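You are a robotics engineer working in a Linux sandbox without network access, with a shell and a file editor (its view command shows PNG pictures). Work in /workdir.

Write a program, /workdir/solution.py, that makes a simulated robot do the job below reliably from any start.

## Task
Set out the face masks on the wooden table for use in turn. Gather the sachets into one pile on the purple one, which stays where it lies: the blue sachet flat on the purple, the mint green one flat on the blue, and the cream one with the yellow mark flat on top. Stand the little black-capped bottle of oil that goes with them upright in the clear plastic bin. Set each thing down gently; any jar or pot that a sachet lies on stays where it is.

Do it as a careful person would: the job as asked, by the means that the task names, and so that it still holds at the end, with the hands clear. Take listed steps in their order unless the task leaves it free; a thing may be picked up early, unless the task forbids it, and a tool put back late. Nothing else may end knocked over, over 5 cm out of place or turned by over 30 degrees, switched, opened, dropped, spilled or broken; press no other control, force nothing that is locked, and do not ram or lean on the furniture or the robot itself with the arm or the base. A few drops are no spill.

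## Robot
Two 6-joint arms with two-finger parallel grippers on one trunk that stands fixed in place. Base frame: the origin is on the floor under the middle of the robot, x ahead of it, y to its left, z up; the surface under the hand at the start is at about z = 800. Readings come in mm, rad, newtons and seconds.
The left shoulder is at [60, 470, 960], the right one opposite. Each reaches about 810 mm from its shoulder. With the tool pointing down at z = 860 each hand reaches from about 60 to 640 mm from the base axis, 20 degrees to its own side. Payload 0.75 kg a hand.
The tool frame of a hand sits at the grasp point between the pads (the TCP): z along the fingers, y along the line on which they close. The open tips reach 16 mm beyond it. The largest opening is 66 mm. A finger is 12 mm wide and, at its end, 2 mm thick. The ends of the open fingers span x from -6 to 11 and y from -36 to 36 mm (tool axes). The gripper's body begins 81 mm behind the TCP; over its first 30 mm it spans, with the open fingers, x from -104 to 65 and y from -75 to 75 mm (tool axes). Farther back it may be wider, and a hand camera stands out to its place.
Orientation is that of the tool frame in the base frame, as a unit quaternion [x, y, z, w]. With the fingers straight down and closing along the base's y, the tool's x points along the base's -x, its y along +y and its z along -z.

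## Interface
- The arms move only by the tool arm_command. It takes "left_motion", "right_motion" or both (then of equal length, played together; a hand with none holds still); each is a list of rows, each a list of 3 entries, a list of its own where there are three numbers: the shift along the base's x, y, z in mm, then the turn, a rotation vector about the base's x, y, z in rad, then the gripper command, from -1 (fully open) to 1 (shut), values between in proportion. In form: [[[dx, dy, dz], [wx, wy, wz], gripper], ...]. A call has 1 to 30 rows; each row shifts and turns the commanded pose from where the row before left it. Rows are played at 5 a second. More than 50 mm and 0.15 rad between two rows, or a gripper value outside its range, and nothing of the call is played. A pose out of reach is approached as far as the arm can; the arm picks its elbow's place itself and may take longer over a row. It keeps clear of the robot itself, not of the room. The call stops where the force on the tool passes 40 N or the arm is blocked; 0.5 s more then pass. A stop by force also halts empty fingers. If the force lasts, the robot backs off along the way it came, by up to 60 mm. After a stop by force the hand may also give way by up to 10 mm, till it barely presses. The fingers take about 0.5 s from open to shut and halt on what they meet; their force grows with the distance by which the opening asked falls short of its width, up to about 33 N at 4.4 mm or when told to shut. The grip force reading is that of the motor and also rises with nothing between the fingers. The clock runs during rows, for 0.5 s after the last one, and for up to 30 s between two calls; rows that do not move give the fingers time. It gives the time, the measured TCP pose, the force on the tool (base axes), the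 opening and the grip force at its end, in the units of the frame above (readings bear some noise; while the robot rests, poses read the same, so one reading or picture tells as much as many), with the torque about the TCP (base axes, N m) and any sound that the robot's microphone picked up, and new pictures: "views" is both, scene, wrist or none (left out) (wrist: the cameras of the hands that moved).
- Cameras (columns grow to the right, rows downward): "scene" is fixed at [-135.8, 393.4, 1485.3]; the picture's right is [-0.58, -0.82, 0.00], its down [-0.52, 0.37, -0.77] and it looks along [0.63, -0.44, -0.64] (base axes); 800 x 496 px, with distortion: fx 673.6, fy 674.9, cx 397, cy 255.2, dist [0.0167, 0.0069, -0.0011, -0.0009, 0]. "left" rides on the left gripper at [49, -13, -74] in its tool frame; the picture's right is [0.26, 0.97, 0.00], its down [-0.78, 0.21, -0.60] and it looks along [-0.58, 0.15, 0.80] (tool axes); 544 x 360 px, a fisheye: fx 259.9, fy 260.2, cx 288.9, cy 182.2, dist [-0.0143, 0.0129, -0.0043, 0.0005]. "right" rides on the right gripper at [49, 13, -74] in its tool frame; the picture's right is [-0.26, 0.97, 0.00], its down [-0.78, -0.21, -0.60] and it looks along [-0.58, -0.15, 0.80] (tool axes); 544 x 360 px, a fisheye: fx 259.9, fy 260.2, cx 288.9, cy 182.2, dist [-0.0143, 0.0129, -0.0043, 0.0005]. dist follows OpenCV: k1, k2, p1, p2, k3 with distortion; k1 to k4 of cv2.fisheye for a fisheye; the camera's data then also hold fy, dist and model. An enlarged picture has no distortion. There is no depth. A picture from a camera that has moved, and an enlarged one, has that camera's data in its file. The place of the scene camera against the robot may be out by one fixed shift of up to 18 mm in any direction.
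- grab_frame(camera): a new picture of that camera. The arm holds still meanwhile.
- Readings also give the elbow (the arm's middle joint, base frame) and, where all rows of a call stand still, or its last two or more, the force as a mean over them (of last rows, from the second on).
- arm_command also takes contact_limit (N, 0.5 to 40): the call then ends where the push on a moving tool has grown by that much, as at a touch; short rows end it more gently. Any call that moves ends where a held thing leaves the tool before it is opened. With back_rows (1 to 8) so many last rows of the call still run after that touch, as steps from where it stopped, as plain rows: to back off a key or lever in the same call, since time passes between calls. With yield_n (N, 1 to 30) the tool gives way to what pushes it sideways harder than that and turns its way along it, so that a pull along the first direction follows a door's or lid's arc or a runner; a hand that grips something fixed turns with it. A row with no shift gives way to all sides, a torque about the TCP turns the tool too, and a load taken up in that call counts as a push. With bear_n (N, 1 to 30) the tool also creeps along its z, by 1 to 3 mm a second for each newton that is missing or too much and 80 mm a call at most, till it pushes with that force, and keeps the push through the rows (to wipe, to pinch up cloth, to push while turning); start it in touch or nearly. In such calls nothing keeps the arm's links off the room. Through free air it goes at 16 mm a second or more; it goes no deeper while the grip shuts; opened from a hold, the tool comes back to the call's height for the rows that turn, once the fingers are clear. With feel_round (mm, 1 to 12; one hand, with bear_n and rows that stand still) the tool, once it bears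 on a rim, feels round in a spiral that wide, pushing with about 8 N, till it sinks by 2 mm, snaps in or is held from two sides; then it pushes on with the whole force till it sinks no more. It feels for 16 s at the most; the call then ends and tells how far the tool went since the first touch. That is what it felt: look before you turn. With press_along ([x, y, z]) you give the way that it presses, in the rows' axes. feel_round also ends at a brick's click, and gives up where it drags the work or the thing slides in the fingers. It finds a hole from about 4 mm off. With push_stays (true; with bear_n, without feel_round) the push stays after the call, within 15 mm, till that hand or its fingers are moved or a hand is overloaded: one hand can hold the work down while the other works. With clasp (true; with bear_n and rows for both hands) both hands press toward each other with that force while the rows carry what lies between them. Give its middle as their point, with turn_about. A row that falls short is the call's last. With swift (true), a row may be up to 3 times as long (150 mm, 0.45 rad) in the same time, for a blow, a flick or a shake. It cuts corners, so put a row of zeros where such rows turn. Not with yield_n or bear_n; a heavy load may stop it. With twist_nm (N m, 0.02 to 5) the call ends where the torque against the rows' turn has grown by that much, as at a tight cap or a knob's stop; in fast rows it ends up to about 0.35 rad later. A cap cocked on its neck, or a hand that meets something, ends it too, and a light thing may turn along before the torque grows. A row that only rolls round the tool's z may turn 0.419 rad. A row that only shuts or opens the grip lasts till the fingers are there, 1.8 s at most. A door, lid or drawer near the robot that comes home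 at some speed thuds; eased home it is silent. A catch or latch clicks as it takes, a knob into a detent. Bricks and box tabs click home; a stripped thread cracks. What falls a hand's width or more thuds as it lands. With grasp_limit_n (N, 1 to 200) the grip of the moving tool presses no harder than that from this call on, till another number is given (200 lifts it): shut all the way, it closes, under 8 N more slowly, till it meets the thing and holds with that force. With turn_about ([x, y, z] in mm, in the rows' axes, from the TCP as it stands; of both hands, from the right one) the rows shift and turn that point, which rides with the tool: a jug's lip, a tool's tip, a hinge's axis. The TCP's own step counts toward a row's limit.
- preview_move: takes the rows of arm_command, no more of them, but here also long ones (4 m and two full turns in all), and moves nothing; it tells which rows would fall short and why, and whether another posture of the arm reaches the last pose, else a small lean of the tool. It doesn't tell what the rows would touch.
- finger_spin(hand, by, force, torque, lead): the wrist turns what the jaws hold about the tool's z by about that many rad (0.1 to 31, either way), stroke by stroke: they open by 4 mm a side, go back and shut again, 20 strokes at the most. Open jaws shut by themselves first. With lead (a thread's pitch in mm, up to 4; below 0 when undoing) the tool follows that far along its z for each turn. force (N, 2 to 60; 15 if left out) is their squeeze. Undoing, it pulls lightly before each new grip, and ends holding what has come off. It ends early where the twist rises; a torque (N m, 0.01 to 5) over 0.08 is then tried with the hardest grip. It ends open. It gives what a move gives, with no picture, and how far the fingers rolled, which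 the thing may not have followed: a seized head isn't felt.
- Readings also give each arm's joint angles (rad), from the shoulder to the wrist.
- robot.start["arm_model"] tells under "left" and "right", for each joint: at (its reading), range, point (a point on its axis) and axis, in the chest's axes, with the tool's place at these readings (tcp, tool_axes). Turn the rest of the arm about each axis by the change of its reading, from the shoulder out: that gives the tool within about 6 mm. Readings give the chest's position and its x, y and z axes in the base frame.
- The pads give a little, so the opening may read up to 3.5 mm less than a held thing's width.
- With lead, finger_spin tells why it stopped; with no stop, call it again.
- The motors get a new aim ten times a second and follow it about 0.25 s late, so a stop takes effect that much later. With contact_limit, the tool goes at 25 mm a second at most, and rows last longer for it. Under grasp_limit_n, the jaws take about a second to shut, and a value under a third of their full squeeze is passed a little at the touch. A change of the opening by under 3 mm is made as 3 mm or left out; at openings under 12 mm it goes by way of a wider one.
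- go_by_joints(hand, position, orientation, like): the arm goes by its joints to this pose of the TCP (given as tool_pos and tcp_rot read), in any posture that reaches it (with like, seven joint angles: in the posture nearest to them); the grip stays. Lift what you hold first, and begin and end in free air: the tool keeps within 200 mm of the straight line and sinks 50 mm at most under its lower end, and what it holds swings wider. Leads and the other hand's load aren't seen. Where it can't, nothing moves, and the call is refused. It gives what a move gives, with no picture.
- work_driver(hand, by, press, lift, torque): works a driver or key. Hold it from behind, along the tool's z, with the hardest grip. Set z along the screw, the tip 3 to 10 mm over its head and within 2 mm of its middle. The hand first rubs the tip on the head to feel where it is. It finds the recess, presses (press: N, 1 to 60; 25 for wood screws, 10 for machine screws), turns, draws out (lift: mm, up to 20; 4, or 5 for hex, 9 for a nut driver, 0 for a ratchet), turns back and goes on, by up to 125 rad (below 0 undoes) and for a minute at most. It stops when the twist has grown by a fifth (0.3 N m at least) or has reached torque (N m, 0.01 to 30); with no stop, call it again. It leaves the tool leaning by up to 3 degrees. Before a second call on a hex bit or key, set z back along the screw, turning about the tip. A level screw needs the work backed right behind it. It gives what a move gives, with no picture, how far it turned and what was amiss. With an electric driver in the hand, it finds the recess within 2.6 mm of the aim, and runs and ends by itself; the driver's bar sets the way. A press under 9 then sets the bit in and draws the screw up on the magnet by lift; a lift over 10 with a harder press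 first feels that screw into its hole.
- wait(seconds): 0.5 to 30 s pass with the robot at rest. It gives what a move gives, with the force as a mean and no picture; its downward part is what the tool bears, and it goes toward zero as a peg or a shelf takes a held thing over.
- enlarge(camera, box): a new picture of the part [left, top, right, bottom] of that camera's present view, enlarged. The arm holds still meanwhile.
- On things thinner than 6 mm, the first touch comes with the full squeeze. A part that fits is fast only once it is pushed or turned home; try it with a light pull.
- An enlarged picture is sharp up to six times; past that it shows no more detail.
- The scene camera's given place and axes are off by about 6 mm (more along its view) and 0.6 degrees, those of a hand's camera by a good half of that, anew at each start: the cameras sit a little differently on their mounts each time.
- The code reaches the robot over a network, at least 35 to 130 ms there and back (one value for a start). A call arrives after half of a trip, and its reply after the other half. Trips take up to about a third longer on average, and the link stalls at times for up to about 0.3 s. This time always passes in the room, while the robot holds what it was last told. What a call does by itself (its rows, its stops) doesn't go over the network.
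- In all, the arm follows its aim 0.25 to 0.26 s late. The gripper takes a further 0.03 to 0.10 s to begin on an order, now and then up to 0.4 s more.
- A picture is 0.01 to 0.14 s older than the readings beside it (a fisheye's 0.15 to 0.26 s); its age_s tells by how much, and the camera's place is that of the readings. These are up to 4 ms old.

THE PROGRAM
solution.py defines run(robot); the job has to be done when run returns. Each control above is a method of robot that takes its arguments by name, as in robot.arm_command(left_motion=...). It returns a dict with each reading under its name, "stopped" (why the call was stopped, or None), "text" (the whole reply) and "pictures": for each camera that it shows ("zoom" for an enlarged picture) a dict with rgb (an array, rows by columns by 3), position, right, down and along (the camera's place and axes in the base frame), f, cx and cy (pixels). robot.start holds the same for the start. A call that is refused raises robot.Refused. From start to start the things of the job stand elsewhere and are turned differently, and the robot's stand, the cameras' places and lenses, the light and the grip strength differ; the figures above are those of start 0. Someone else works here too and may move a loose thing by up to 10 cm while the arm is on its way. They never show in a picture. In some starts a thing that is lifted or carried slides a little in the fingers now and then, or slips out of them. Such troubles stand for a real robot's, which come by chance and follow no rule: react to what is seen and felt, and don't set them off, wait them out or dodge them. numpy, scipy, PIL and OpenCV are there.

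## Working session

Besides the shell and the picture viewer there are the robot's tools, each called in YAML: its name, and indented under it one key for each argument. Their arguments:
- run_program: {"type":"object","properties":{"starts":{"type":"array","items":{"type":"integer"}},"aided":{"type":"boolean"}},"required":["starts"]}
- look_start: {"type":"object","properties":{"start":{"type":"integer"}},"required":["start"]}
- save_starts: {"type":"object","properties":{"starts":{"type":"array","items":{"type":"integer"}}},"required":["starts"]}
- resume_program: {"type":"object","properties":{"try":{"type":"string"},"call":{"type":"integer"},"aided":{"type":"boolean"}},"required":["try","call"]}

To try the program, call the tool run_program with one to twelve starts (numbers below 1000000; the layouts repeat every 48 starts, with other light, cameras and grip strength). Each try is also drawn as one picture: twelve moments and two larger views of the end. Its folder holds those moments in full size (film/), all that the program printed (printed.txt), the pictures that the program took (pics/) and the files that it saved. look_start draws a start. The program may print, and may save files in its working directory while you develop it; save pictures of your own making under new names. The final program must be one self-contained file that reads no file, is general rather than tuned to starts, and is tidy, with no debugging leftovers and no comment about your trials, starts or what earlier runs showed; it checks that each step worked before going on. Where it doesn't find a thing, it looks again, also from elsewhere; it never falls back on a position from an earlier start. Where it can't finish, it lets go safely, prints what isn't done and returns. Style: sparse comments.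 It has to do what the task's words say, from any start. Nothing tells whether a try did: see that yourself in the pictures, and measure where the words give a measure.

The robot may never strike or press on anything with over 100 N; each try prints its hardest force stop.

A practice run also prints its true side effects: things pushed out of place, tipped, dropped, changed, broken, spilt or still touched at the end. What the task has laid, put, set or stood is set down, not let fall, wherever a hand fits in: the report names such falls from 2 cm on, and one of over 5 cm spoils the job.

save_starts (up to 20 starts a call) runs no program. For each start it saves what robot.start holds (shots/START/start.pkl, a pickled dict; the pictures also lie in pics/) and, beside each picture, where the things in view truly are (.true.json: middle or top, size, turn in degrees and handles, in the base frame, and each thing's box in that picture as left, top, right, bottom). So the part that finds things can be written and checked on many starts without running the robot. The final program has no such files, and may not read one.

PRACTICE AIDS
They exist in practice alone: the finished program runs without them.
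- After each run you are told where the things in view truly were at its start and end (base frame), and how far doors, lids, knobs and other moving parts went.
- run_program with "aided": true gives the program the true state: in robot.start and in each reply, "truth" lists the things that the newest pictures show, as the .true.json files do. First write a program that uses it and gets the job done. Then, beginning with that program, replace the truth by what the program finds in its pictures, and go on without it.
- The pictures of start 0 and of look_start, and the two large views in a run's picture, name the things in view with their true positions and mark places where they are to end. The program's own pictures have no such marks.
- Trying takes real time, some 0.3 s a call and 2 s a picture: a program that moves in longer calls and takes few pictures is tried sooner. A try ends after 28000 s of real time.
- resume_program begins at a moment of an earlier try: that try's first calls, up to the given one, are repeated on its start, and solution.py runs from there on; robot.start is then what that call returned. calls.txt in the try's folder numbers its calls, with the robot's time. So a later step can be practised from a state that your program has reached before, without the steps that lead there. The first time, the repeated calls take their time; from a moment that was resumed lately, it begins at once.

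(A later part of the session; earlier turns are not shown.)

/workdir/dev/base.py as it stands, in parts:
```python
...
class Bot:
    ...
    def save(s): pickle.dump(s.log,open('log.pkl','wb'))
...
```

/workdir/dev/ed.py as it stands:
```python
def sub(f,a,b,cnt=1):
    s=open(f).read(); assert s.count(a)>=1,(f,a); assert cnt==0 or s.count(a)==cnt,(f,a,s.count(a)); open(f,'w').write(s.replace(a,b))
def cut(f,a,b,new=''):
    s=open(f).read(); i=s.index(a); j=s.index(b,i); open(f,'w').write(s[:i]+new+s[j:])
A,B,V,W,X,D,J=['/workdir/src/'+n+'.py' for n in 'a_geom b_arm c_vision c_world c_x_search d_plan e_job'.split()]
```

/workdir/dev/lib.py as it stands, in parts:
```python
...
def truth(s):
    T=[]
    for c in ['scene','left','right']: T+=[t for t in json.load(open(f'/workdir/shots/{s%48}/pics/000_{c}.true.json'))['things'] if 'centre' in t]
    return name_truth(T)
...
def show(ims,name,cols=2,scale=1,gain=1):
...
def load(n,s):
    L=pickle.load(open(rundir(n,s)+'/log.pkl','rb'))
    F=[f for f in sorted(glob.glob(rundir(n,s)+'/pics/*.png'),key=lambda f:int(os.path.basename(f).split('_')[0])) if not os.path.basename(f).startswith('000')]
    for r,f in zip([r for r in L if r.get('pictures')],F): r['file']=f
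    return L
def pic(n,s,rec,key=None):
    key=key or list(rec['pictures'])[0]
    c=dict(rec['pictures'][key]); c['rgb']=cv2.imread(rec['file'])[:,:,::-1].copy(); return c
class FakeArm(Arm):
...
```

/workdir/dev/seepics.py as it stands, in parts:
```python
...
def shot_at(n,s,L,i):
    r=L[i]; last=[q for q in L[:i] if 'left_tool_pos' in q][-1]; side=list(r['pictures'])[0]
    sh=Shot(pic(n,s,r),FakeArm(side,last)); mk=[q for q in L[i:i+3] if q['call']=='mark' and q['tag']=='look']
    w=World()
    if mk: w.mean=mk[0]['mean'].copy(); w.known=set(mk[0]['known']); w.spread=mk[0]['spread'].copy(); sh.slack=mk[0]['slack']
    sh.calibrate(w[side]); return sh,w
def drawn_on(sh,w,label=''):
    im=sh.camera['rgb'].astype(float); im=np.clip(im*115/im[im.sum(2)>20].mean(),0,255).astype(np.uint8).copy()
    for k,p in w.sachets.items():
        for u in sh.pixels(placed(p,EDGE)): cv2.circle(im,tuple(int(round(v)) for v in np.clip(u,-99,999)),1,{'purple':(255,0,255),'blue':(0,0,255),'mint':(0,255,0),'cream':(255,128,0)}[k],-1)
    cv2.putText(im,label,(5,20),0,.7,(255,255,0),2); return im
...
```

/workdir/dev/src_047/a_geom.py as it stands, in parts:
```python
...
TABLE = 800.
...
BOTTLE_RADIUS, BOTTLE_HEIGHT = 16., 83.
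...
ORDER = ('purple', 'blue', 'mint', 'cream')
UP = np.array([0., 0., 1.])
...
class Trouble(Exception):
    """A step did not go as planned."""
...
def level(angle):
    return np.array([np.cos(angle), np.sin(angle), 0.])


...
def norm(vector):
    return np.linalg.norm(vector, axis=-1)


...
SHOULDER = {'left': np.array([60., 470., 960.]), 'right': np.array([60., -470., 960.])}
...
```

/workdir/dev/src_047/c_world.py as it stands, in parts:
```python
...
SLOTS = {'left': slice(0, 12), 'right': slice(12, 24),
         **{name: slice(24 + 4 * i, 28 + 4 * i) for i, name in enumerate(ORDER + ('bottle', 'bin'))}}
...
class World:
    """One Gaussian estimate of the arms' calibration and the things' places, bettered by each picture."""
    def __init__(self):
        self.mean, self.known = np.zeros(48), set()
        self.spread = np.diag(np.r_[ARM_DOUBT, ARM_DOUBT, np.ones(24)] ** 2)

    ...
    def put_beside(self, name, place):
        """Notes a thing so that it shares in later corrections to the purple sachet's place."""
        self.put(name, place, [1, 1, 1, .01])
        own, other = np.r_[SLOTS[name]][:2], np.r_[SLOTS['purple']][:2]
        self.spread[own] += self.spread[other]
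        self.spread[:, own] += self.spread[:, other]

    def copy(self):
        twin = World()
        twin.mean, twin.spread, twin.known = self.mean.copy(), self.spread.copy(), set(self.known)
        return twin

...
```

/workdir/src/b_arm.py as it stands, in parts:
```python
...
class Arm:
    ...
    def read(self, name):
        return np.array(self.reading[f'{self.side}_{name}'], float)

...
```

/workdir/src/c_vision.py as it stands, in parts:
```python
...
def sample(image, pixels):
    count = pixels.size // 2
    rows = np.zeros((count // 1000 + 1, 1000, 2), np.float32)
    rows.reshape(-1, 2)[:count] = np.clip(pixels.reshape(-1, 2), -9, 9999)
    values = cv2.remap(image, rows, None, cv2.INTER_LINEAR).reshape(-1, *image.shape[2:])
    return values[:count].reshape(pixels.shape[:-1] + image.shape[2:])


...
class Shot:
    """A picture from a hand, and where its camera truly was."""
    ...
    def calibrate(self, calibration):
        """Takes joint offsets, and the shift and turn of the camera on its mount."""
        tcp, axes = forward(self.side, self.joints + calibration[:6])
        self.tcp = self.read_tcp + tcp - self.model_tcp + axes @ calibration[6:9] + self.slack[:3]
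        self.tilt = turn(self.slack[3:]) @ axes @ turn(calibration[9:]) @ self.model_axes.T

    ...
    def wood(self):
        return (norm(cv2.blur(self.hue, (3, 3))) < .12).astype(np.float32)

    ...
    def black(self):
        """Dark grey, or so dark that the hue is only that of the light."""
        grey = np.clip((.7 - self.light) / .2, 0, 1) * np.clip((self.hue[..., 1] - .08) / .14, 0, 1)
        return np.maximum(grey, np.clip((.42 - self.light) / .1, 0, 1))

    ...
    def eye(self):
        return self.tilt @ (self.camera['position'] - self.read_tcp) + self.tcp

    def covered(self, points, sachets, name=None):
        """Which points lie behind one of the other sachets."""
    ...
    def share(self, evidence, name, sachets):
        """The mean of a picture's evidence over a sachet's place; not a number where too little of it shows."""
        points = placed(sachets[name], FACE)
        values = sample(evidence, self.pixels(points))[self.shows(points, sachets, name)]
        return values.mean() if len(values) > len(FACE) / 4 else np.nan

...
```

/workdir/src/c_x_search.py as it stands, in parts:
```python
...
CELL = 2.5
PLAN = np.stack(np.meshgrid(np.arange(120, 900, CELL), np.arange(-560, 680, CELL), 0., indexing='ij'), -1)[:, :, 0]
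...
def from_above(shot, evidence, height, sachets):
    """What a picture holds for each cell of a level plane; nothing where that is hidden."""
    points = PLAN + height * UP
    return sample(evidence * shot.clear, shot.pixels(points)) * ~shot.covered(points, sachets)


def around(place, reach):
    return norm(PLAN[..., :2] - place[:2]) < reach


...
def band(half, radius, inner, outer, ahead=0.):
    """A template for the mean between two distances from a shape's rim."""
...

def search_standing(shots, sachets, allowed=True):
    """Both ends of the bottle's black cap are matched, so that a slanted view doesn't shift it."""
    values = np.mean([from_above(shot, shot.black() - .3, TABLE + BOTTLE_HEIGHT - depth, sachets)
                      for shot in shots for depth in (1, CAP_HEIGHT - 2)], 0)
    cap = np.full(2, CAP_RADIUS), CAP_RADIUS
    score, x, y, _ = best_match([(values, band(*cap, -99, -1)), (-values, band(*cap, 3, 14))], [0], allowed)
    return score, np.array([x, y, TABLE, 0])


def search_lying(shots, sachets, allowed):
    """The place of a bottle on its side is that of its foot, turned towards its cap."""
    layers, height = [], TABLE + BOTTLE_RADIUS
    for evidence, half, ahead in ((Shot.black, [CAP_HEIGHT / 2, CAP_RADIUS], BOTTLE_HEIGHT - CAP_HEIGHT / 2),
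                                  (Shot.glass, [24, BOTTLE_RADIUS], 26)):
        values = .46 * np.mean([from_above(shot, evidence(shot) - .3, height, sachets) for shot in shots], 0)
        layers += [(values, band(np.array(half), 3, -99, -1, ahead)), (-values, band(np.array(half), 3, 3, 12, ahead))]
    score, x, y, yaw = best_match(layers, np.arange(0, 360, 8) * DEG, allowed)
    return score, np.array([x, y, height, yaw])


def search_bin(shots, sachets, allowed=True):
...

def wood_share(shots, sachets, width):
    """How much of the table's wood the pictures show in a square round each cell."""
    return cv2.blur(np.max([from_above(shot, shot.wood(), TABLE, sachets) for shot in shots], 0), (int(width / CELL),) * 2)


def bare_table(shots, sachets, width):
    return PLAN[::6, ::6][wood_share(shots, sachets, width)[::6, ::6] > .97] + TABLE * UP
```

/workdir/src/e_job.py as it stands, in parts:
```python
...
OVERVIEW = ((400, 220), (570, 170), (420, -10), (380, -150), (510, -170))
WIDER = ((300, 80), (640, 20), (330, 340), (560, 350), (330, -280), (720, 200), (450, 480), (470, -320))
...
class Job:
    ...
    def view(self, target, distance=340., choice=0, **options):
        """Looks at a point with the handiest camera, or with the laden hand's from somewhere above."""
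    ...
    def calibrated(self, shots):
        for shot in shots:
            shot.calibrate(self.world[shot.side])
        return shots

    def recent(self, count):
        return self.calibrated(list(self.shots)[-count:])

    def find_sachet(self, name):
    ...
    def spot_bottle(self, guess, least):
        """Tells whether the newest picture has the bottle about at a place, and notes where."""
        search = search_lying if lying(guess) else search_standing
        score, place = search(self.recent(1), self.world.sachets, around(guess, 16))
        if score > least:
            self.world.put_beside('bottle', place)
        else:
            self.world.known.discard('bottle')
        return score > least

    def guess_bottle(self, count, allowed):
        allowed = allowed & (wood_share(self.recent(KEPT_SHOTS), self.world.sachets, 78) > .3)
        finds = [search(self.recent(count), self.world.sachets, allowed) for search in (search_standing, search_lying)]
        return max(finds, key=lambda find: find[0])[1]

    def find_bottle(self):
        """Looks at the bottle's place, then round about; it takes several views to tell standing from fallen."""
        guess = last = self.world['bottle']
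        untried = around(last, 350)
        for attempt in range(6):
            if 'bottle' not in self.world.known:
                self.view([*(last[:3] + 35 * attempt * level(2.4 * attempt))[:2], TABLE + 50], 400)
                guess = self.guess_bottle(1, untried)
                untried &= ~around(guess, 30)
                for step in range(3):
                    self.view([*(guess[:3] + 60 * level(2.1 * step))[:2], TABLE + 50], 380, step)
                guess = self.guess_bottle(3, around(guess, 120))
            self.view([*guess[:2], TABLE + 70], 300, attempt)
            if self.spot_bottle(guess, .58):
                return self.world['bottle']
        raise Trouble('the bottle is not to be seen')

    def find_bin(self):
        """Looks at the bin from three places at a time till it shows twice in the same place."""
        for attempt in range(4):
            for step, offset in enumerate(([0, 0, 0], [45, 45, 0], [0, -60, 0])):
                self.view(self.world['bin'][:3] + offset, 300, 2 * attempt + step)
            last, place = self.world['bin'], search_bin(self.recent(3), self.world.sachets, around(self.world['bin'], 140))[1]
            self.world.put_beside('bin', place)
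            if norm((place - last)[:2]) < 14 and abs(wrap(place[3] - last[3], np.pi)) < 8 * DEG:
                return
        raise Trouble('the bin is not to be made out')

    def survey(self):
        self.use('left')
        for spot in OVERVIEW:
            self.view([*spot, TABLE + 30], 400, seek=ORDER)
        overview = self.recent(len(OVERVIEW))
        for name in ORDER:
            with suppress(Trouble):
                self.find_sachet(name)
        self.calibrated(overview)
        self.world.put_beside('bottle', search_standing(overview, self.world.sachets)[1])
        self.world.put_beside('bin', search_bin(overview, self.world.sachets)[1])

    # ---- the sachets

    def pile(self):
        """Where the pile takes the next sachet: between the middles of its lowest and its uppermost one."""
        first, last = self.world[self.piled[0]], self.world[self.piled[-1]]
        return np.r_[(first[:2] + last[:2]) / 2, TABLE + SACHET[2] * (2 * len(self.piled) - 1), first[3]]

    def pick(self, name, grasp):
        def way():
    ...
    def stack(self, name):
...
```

View /workdir/view/a.png

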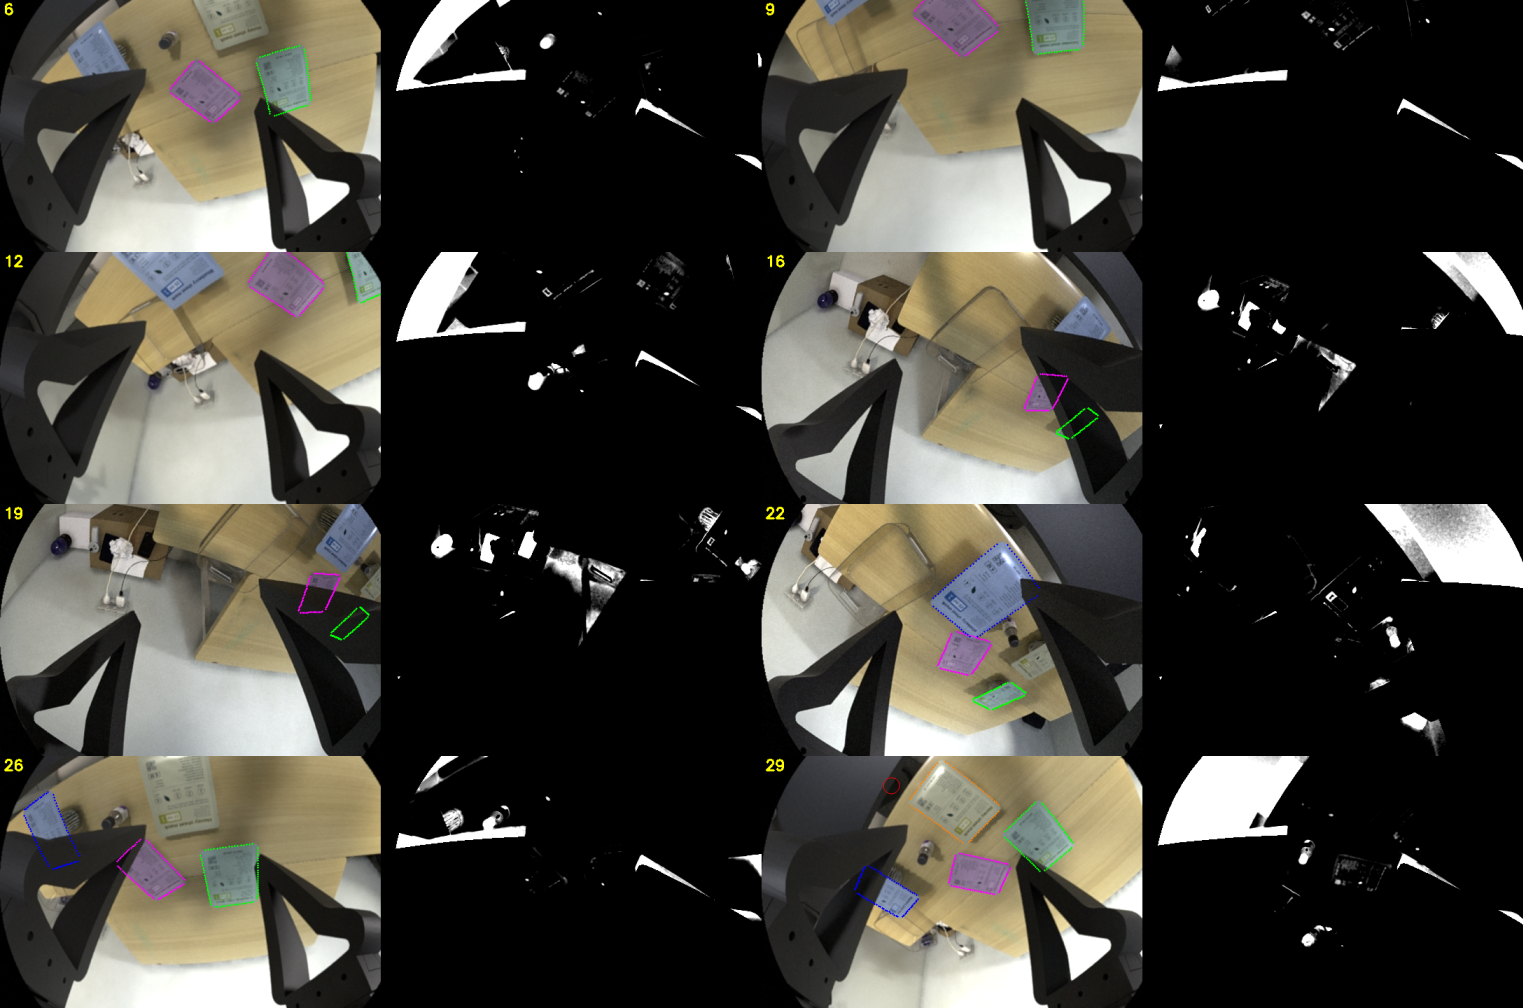

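```bash
cd /workdir; export OMP_NUM_THREADS=1 OPENBLAS_NUM_THREADS=1; cat > dev/bsurvey.py <<'E'
exec(open('/workdir/dev/lib.py').read())
from multiprocessing import Pool
def survey_shots(n,s):
    L=load(n,s); H={'left':[],'right':[]}; shots=[]; last=None; w=World()
    for i,r in enumerate(L):
        if r['call']=='mark' and r['tag']=='pick': break
        if 'left_tool_pos' in r: last=r
        if r.get('file') and list(r['pictures'])[0] in SHOULDER:
            side=list(r['pictures'])[0]; a=FakeArm(side,last); a.wood_hues=H[side]; sh=Shot(pic(n,s,r),a)
            mk=[q for q in L[i:i+3] if q['call']=='mark' and q['tag']=='look'][0]
            sh.slack=mk['slack']; w.mean=mk['mean'].copy(); w.known=set(mk['known']); shots.append(sh)
    for sh in shots: sh.calibrate(w[sh.side])
    return shots,w
WIN=np.stack(np.meshgrid(*[np.arange(-20,21)*CELL]*2,0.,indexing='ij'),-1)[:,:,0]
def filt(v,t): return cv2.filter2D(v.astype(np.float32),-1,t(WIN).astype(np.float32),borderType=cv2.BORDER_CONSTANT)
def one(d):
    n,s=int(d[:3]),int(d.split('start')[1]); T=truth(s)
    try: shots,w=survey_shots(n,s)
    except Exception as e: return None
    sa=w.sachets; tb=T['bottle'].copy(); tb[:2]+=(w['purple']-T['purple'])[:2]; near=around(tb,25); cap=np.full(2,12.),12.
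    S,Vi,Wd,Wv=[],[],[],[]
    for sh in shots:
        one_=np.ones_like(sh.clear); b=sh.black()-.3
        v=np.mean([from_above(sh,b,TABLE+83-k,sa) for k in (1,16)],0)
        S.append(filt(v,band(*cap,-99,-1))-filt(v,band(*cap,3,14))); Vi.append(filt(from_above(sh,one_,TABLE+75,sa),band(*cap,-99,-1)))
        Wd.append(from_above(sh,sh.wood(),TABLE,sa)); Wv.append(from_above(sh,one_,TABLE,sa))
    S,Vi=np.array(S),np.array(Vi); share=cv2.blur(np.sum(Wd,0),(31,31))/(cv2.blur(np.sum(Wv,0),(31,31))+.2)
    out=[n,s,share[near].mean(),Vi.sum(0)[near].mean()]
    for sc in (S[:5].mean(0),S.mean(0),S.sum(0)/(Vi.sum(0)+1),S.sum(0)/(Vi.sum(0)+2)):
        out+=[sc[near].max(),sc[~near].max(),sc[~near&(share>.55)].max()]
    if s in (5039,5081,5056): cv2.imwrite('/workdir/view/t%d.png'%s,np.hstack([share*255,(share>.55)*255,np.clip(sc*500,0,255)]).astype(np.uint8))
    return out
if __name__=='__main__':
    D=[d for d in sorted(os.listdir('/workdir/runs')) if int(d[:3]) in (28,30,31,32,33,35,36,40,50,56) and os.path.exists('/workdir/runs/'+d+'/log.pkl')]
    with Pool(2) as p: R=np.array([r for r in p.map(one,D) if r],float)
    np.save('dev/bs.npy',R); print(R.shape,'share at bottle',np.percentile(R[:,2],[0,5,50]),'vis',np.percentile(R[:,3],[0,5,50]))
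    for k in range(4):
        t,f,g=R[:,4+3*k:7+3*k].T; print(k,'true',np.percentile(t,[0,5,50]),'false',np.percentile(f,[50,95,100]),'masked',np.percentile(g,[50,95,100]),'ratio',np.sort(t/f)[:6],np.sort(t/g)[:6],R[np.argsort(t/g)[:3],1])
E
time python dev/bsurvey.py; python -c "
import cv2,numpy as np
cv2.imwrite('/workdir/view/a.png',np.vstack([cv2.imread('/workdir/view/t%d.png'%s) for s in (5039,5081,5056)]))"
```

```text
(92, 16) share at bottle [0.58 0.63 0.68] vis [2.44 2.55 3.15]
0 true [0.28 0.35 0.46] false [0.2  0.28 0.31] masked [0.16 0.21 0.28] ratio [0.98 1.17 1.23 1.27 1.31 1.35] [0.98 1.23 1.85 1.99 2.   2.01] [5039.  324. 5037.]
1 true [0.3  0.37 0.46] false [0.18 0.28 0.31] masked [0.15 0.19 0.23] ratio [1.17 1.27 1.31 1.35 1.5  1.6 ] [1.85 2.   2.01 2.04 2.08 2.18] [5037.    0.  150.]
2 true [0.47 0.52 0.59] false [0.37 0.48 0.54] masked [0.37 0.48 0.54] ratio [1.16 1.19 1.2  1.26 1.3  1.3 ] [1.16 1.19 1.2  1.26 1.3  1.3 ] [192.  40.  40.]
3 true [0.36 0.41 0.47] false [0.23 0.28 0.31] masked [0.2  0.27 0.28] ratio [1.37 1.4  1.41 1.55 1.57 1.58] [1.75 1.75 1.83 1.84 1.87 1.89] [ 25.  25. 165.]
real	1m13.648s
user	2m3.460s
sys	0m20.406s
```

View /workdir/view/a.png

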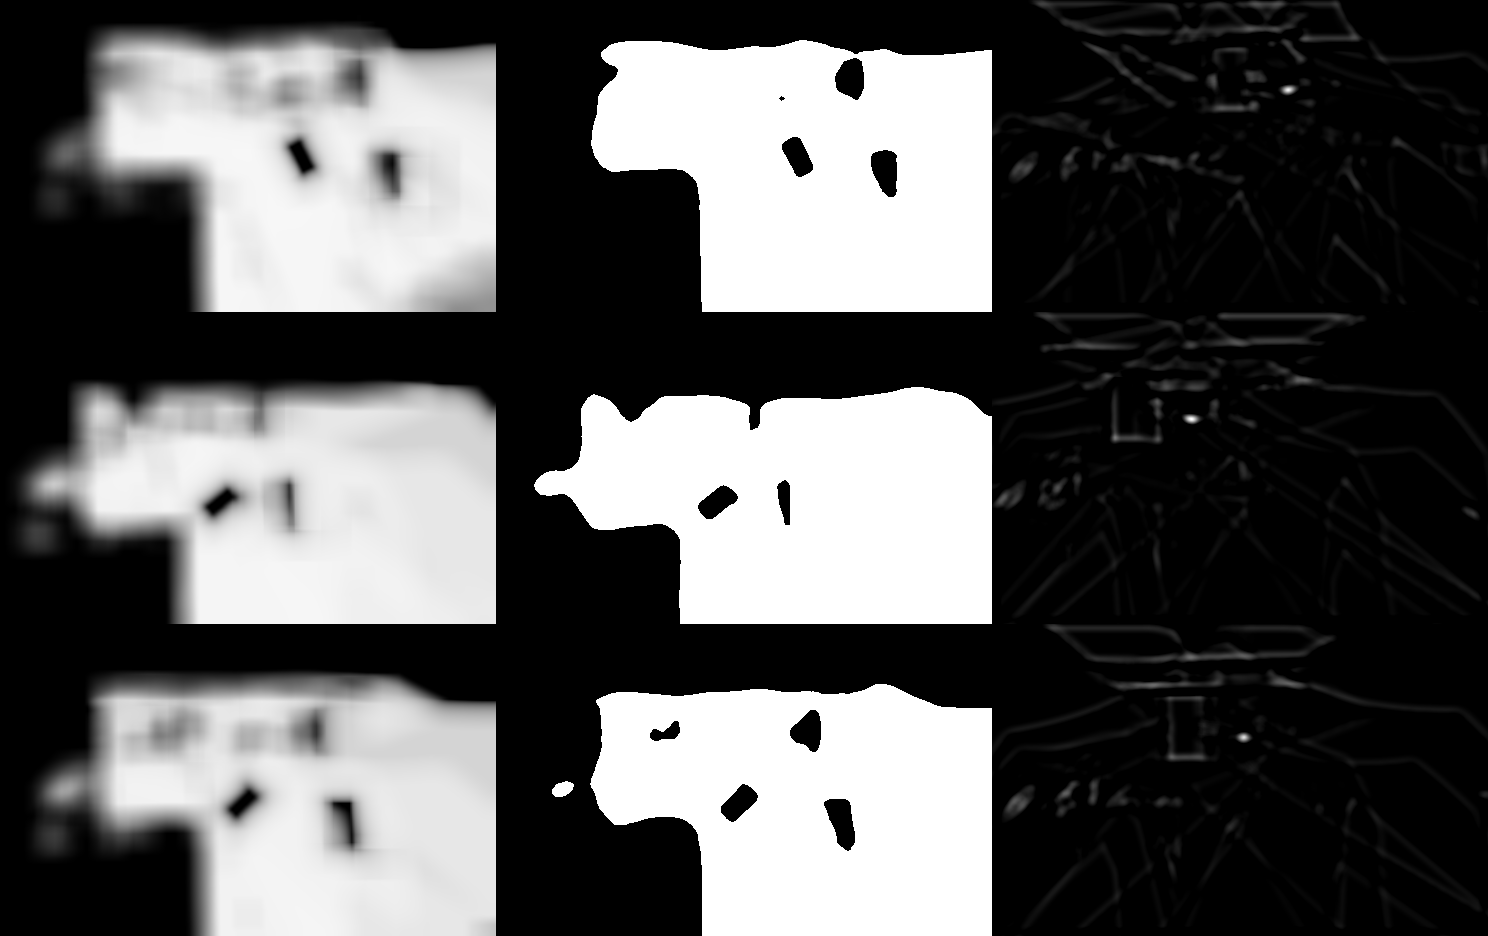

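```bash
cd /workdir; export OMP_NUM_THREADS=1 OPENBLAS_NUM_THREADS=1; python - <<'E'
exec(open('dev/ed.py').read())
sub(X,"def around(place, reach):",'''def tabletop(shots, sachets):
    """For each cell, 1 if it mostly shows wood or lies behind a sachet."""
    points, votes = PLAN + TABLE * UP, -.1
    for shot in shots:
        pixels = shot.pixels(points)
        votes += sample(shot.clear, pixels) * (np.maximum(sample(shot.wood(), pixels), shot.covered(points, sachets)) - .45)
    return (cv2.blur(votes, (31, 31)) > 0).astype(np.float32)


def against_table(shot, evidence, height, world):
    """As from above, but only where the table is the background, for the floor is cluttered with dark things."""
    behind = shot.eye + (PLAN - shot.eye) * (TABLE - shot.eye[2]) / (height - shot.eye[2])
    return from_above(shot, evidence, height, world.sachets) * sample(world.table, (behind - PLAN[0, 0])[..., 1::-1] / CELL)


def around(place, reach):''')
sub(X,"def search_standing(shots, sachets, allowed=True):","def search_standing(shots, world, allowed=True):")
sub(X,"from_above(shot, shot.black() - .3, TABLE + BOTTLE_HEIGHT - depth, sachets)","against_table(shot, shot.black() - .3, TABLE + BOTTLE_HEIGHT - depth, world)")
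sub(X,"def search_lying(shots, sachets, allowed):","def search_lying(shots, world, allowed):")
sub(X,"from_above(shot, evidence(shot) - .3, height, sachets)","against_table(shot, evidence(shot) - .3, height, world)")
s=open(X).read(); s=s[:s.index("def wood_share(")]+'''def bare_table(shots, sachets, width):
    """Points on the table round which a whole square shows nothing but wood."""
    wood = np.max([from_above(shot, shot.wood(), TABLE, sachets) for shot in shots], 0)
    return PLAN[::6, ::6][cv2.blur(wood, (int(width / CELL),) * 2)[::6, ::6] > .97] + TABLE * UP
'''; open(X,'w').write(s)
sub(W,"self.mean, self.known = np.zeros(48), set()","self.mean, self.known, self.table = np.zeros(48), set(), None")
sub(W,"twin.mean, twin.spread, twin.known = self.mean.copy(), self.spread.copy(), set(self.known)","twin.mean, twin.spread, twin.known, twin.table = self.mean.copy(), self.spread.copy(), set(self.known), self.table")
sub(J,"search(self.recent(1), self.world.sachets, around(guess, 16))","search(self.recent(1), self.world, around(guess, 16))")
cut(J,"    def guess_bottle(","    def find_bin(",'''    def guess_bottle(self, count, allowed):
        finds = [search(self.recent(count), self.world, allowed) for search in (search_standing, search_lying)]
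        return max(finds, key=lambda find: find[0])

    def find_bottle(self):
        """Looks at the bottle's place, then round about; it takes several views to tell standing from fallen."""
        guess, untried = self.world['bottle'], self.world.table > 0
        spots = [guess[:2], guess[:2], *(guess[:2] + 60 * level(2.1 * step)[:2] for step in range(3)), *OVERVIEW, *WIDER[:4]]
        for attempt, spot in enumerate(spots):
            if 'bottle' not in self.world.known:
                self.view([*spot, TABLE + 50], 400, attempt)
                score, guess = self.guess_bottle(1, untried)
                if score < .5:
                    continue
                untried &= ~around(guess, 30)
                for step in range(3):
                    self.view([*(guess[:3] + 60 * level(2.1 * step))[:2], TABLE + 50], 380, step)
                guess = self.guess_bottle(3, around(guess, 120))[1]
            self.view([*guess[:2], TABLE + 70], 300, attempt)
            if self.spot_bottle(guess, .58):
                return self.world['bottle']
        raise Trouble('the bottle is not to be seen')

''')
cut(J,"        overview = self.recent(len(OVERVIEW))\n","    # ---- the sachets",'''        overview = self.recent(len(OVERVIEW))
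        for name in ORDER:
            with suppress(Trouble):
                self.find_sachet(name)
        shots = self.calibrated(overview + [shot for shot in self.shots if shot not in overview])
        self.world.table = tabletop(shots, self.world.sachets)
        self.world.put_beside('bottle', search_standing(shots, self.world)[1])
        self.world.put_beside('bin', search_bin(overview, self.world.sachets, self.world.table > 0)[1])

''')
E
cat > dev/bsurvey2.py <<'E'
exec(open('/workdir/dev/bsurvey.py').read().split("def one(d)")[0])
def one(d):
    n,s=int(d[:3]),int(d.split('start')[1]); T=truth(s)
    shots,w=survey_shots(n,s); sa=w.sachets; w.table=tabletop(shots,sa); off=(w['purple']-T['purple'])[:2]
    tb=T['bottle'].copy(); tb[:2]+=off; near=around(tb,25); bn=T['bin'].copy(); bn[:2]+=off
    out=[n,s,search_standing(shots,w,near)[0],search_standing(shots,w,~near)[0]]
    for ss in (shots[:5],shots):
        a=search_bin(ss,sa,w.table>0); out+=[a[0],norm((a[1]-bn)[:2]),search_bin(ss,sa,(w.table>0)&~around(bn,45))[0]]
    # later single views
    L=load(n,s); H={'left':[],'right':[]}; best=[];low=[]; seen=False
    for i,r in enumerate(L):
        if 'left_tool_pos' in r: last=r
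        if r.get('file') and list(r['pictures'])[0] in SHOULDER:
            mk=[q for q in L[i:i+3] if q['call']=='mark' and q['tag']=='look'][0]
            if {'cream','mint'}<=mk['known'] and mk['mean'][SLOTS['cream']][2]<830 and not mk['kw'].get('watch'):
                sh,w2=shot_at(n,s,L,i); w2.table=w.table
                if last[sh.side+'_width']<40: break
                t2=T['bottle'].copy(); t2[:2]+=(w2['purple']-T['purple'])[:2]
                low.append(search_standing([sh],w2,around(t2,25))[0]); best.append(search_standing([sh],w2,~around(t2,30))[0])
    return out+(low[-3:]+[np.nan]*3)[:3]+[max(best+[0])]
if __name__=='__main__':
    D=[d for d in sorted(os.listdir('/workdir/runs')) if int(d[:3]) in (35,36,40,50,56) and os.path.exists('/workdir/runs/'+d+'/log.pkl')]
    with Pool(2) as p: R=np.array([r for r in p.map(one,D) if r],float)
    np.save('dev/bs.npy',R); print(R.shape,'ratio',np.sort(R[:,2]/R[:,3])[:6])
    for k in (4,7): print('bin true',np.percentile(R[:,k],[0,5,50])*100,'err',np.sort(R[:,k+1])[-5:],'ratio',np.sort(R[:,k]/R[:,k+2])[:6],R[np.argsort(R[:,k]/R[:,k+2])[:4],1])
    for k in (10,11,12): print('spot',np.sort(R[:,k])[:6],R[np.argsort(R[:,k])[:4],1])
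    print('false single',np.sort(R[:,13])[::-1][:12],R[np.argsort(-R[:,13])[:6],1],np.median(R[:,13]))
E
time python dev/bsurvey2.py
```

```text
multiprocessing.pool.RemoteTraceback: 
"""
Traceback (most recent call last):
  File "/workdir/dev/bsurvey2.py", line 16, in one
    sh,w2=shot_at(n,s,L,i); w2.table=w.table
          ^^^^^^^
NameError: name 'shot_at' is not defined. Did you mean: 'shots_of'?
"""

The above exception was the direct cause of the following exception:

Traceback (most recent call last):
  File "/workdir/dev/bsurvey2.py", line 23, in <module>
    with Pool(2) as p: R=np.array([r for r in p.map(one,D) if r],float)
                                              ~~~~~^^^^^^^
NameError: name 'shot_at' is not defined

real	0m32.253s
user	0m59.308s
sys	0m3.761s
```

```bash
cd /workdir; export OMP_NUM_THREADS=1 OPENBLAS_NUM_THREADS=1; sed -i '1a exec(open("/workdir/dev/seepics.py").read().split("if __name__")[0])' dev/bsurvey2.py; time python dev/bsurvey2.py
```

```text
multiprocessing.pool.RemoteTraceback: 
"""
Traceback (most recent call last):
  File "/workdir/dev/bsurvey2.py", line 15, in one
    mk=[q for q in L[i:i+3] if q['call']=='mark' and q['tag']=='look'][0]
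       ~~~~~~~~~~~~~~~~~~~~~~~~~~~~~~~~~~~~~~~~~~~~~~~~~~~~~~~~~~~~~~~^^^
IndexError: list index out of range
"""

The above exception was the direct cause of the following exception:

Traceback (most recent call last):
  File "/workdir/dev/bsurvey2.py", line 24, in <module>
    with Pool(2) as p: R=np.array([r for r in p.map(one,D) if r],float)
                                              ~~~~~^^^^^^^
IndexError: list index out of range

real	4m36.485s
user	8m21.403s
sys	0m16.448s
```

```bash
cd /workdir; export OMP_NUM_THREADS=1 OPENBLAS_NUM_THREADS=1; sed -i "s/mk=\[q for q in L\[i:i+3\] if q\['call'\]=='mark' and q\['tag'\]=='look'\]\[0\]/mk=([q for q in L[i:i+3] if q['call']=='mark' and q['tag']=='look']+[dict(known=set())])[0]/" dev/bsurvey2.py; time python dev/bsurvey2.py
```

```text
(60, 14) ratio [2.04 2.21 2.26 2.57 2.61 2.64]
bin true [14.51 22.27 28.96] err [4.29 4.52 4.64 4.91 5.12] ratio [1.37 1.39 1.41 1.51 1.52 1.54] [5075.  323.  319. 5047.]
bin true [14.51 22.48 28.76] err [4.4  4.52 4.64 4.91 5.12] ratio [1.51 1.55 1.57 1.59 1.61 1.62] [5075.  319.  216.  197.]
spot [0.   0.64 0.66 0.68 0.7  0.73] [5039.  336.  192.  288.]
spot [0.   0.66 0.73 0.75 0.75 0.75] [5039.  226.  336.  340.]
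spot [0.   0.46 0.54 0.59 0.6  0.61] [5039.  342.  226.  314.]
false single [0.76 0.75 0.74 0.69 0.69 0.68 0.68 0.67 0.66 0.65 0.65 0.64] [210. 230. 320. 192. 336. 313.] 0.5398502945899963
real	5m23.513s
user	9m26.983s
sys	0m16.166s
```

```bash
cd /workdir; export OMP_NUM_THREADS=1 OPENBLAS_NUM_THREADS=1; sed -i "s/search_bin(overview, self.world.sachets, self.world.table > 0)/search_bin(shots, self.world.sachets, self.world.table > 0)/" src/e_job.py; cat > dev/bfalse.py <<'E'
exec(open('/workdir/dev/bsurvey.py').read().split("def one(d)")[0])
exec(open("/workdir/dev/seepics.py").read().split("if __name__")[0])
ims=[]
for n,s in [(36,210),(36,230),(40,320),(36,192),(50,336),(40,313)]:
    T=truth(s); shots,w=survey_shots(n,s); w.table=tabletop(shots,w.sachets); L=load(n,s); C=[]
    for i,r in enumerate(L):
        if 'left_tool_pos' in r: last=r
        if r.get('file') and list(r['pictures'])[0] in SHOULDER:
            mk=[q for q in L[i:i+3] if q['call']=='mark' and q['tag']=='look'][0]
            if {'cream','mint'}<=mk['known'] and mk['mean'][SLOTS['cream']][2]<830 and not mk['kw'].get('watch'):
                sh,w2=shot_at(n,s,L,i); w2.table=w.table
                if last[sh.side+'_width']<40: break
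                t2=T['bottle'].copy(); t2[:2]+=(w2['purple']-T['purple'])[:2]
                C.append((*search_standing([sh],w2,~around(t2,30)),sh,w2))
    sc,pl,sh,w2=max(C,key=lambda c:c[0]); im=drawn_on(sh,w2,'%d %.2f'%(s,sc)); cv2.circle(im,tuple(int(v) for v in sh.pixels(pl[:3]+75*UP)),16,(255,0,0),2)
    ims+=[im,np.dstack([sh.black()*255*sh.clear]*2+[255*(1-sh.clear)])]; print(s,pl,[round(float(c[0]),2) for c in C])
show(ims,'a',cols=4,scale=.7)
E
python dev/bfalse.py
```

```text
210 [ 485. -305.  800.    0.] [0.49, 0.35, 0.76, 0.3, 0.29, 0.35]
230 [ 487.5 -310.   800.     0. ] [0.56, 0.49, 0.75, 0.29, 0.27, 0.38]
320 [ 487.5 -302.5  800.     0. ] [0.38, 0.59, 0.74, 0.4, 0.29, 0.35]
192 [ 490. -305.  800.    0.] [0.46, 0.32, 0.69, 0.33, 0.31, 0.36]
336 [ 480.  -302.5  800.     0. ] [0.49, 0.65, 0.69, 0.44, 0.39, 0.36]
313 [ 575.  -292.5  800.     0. ] [0.68, 0.28, 0.27, 0.21, 0.23, 0.33]
```

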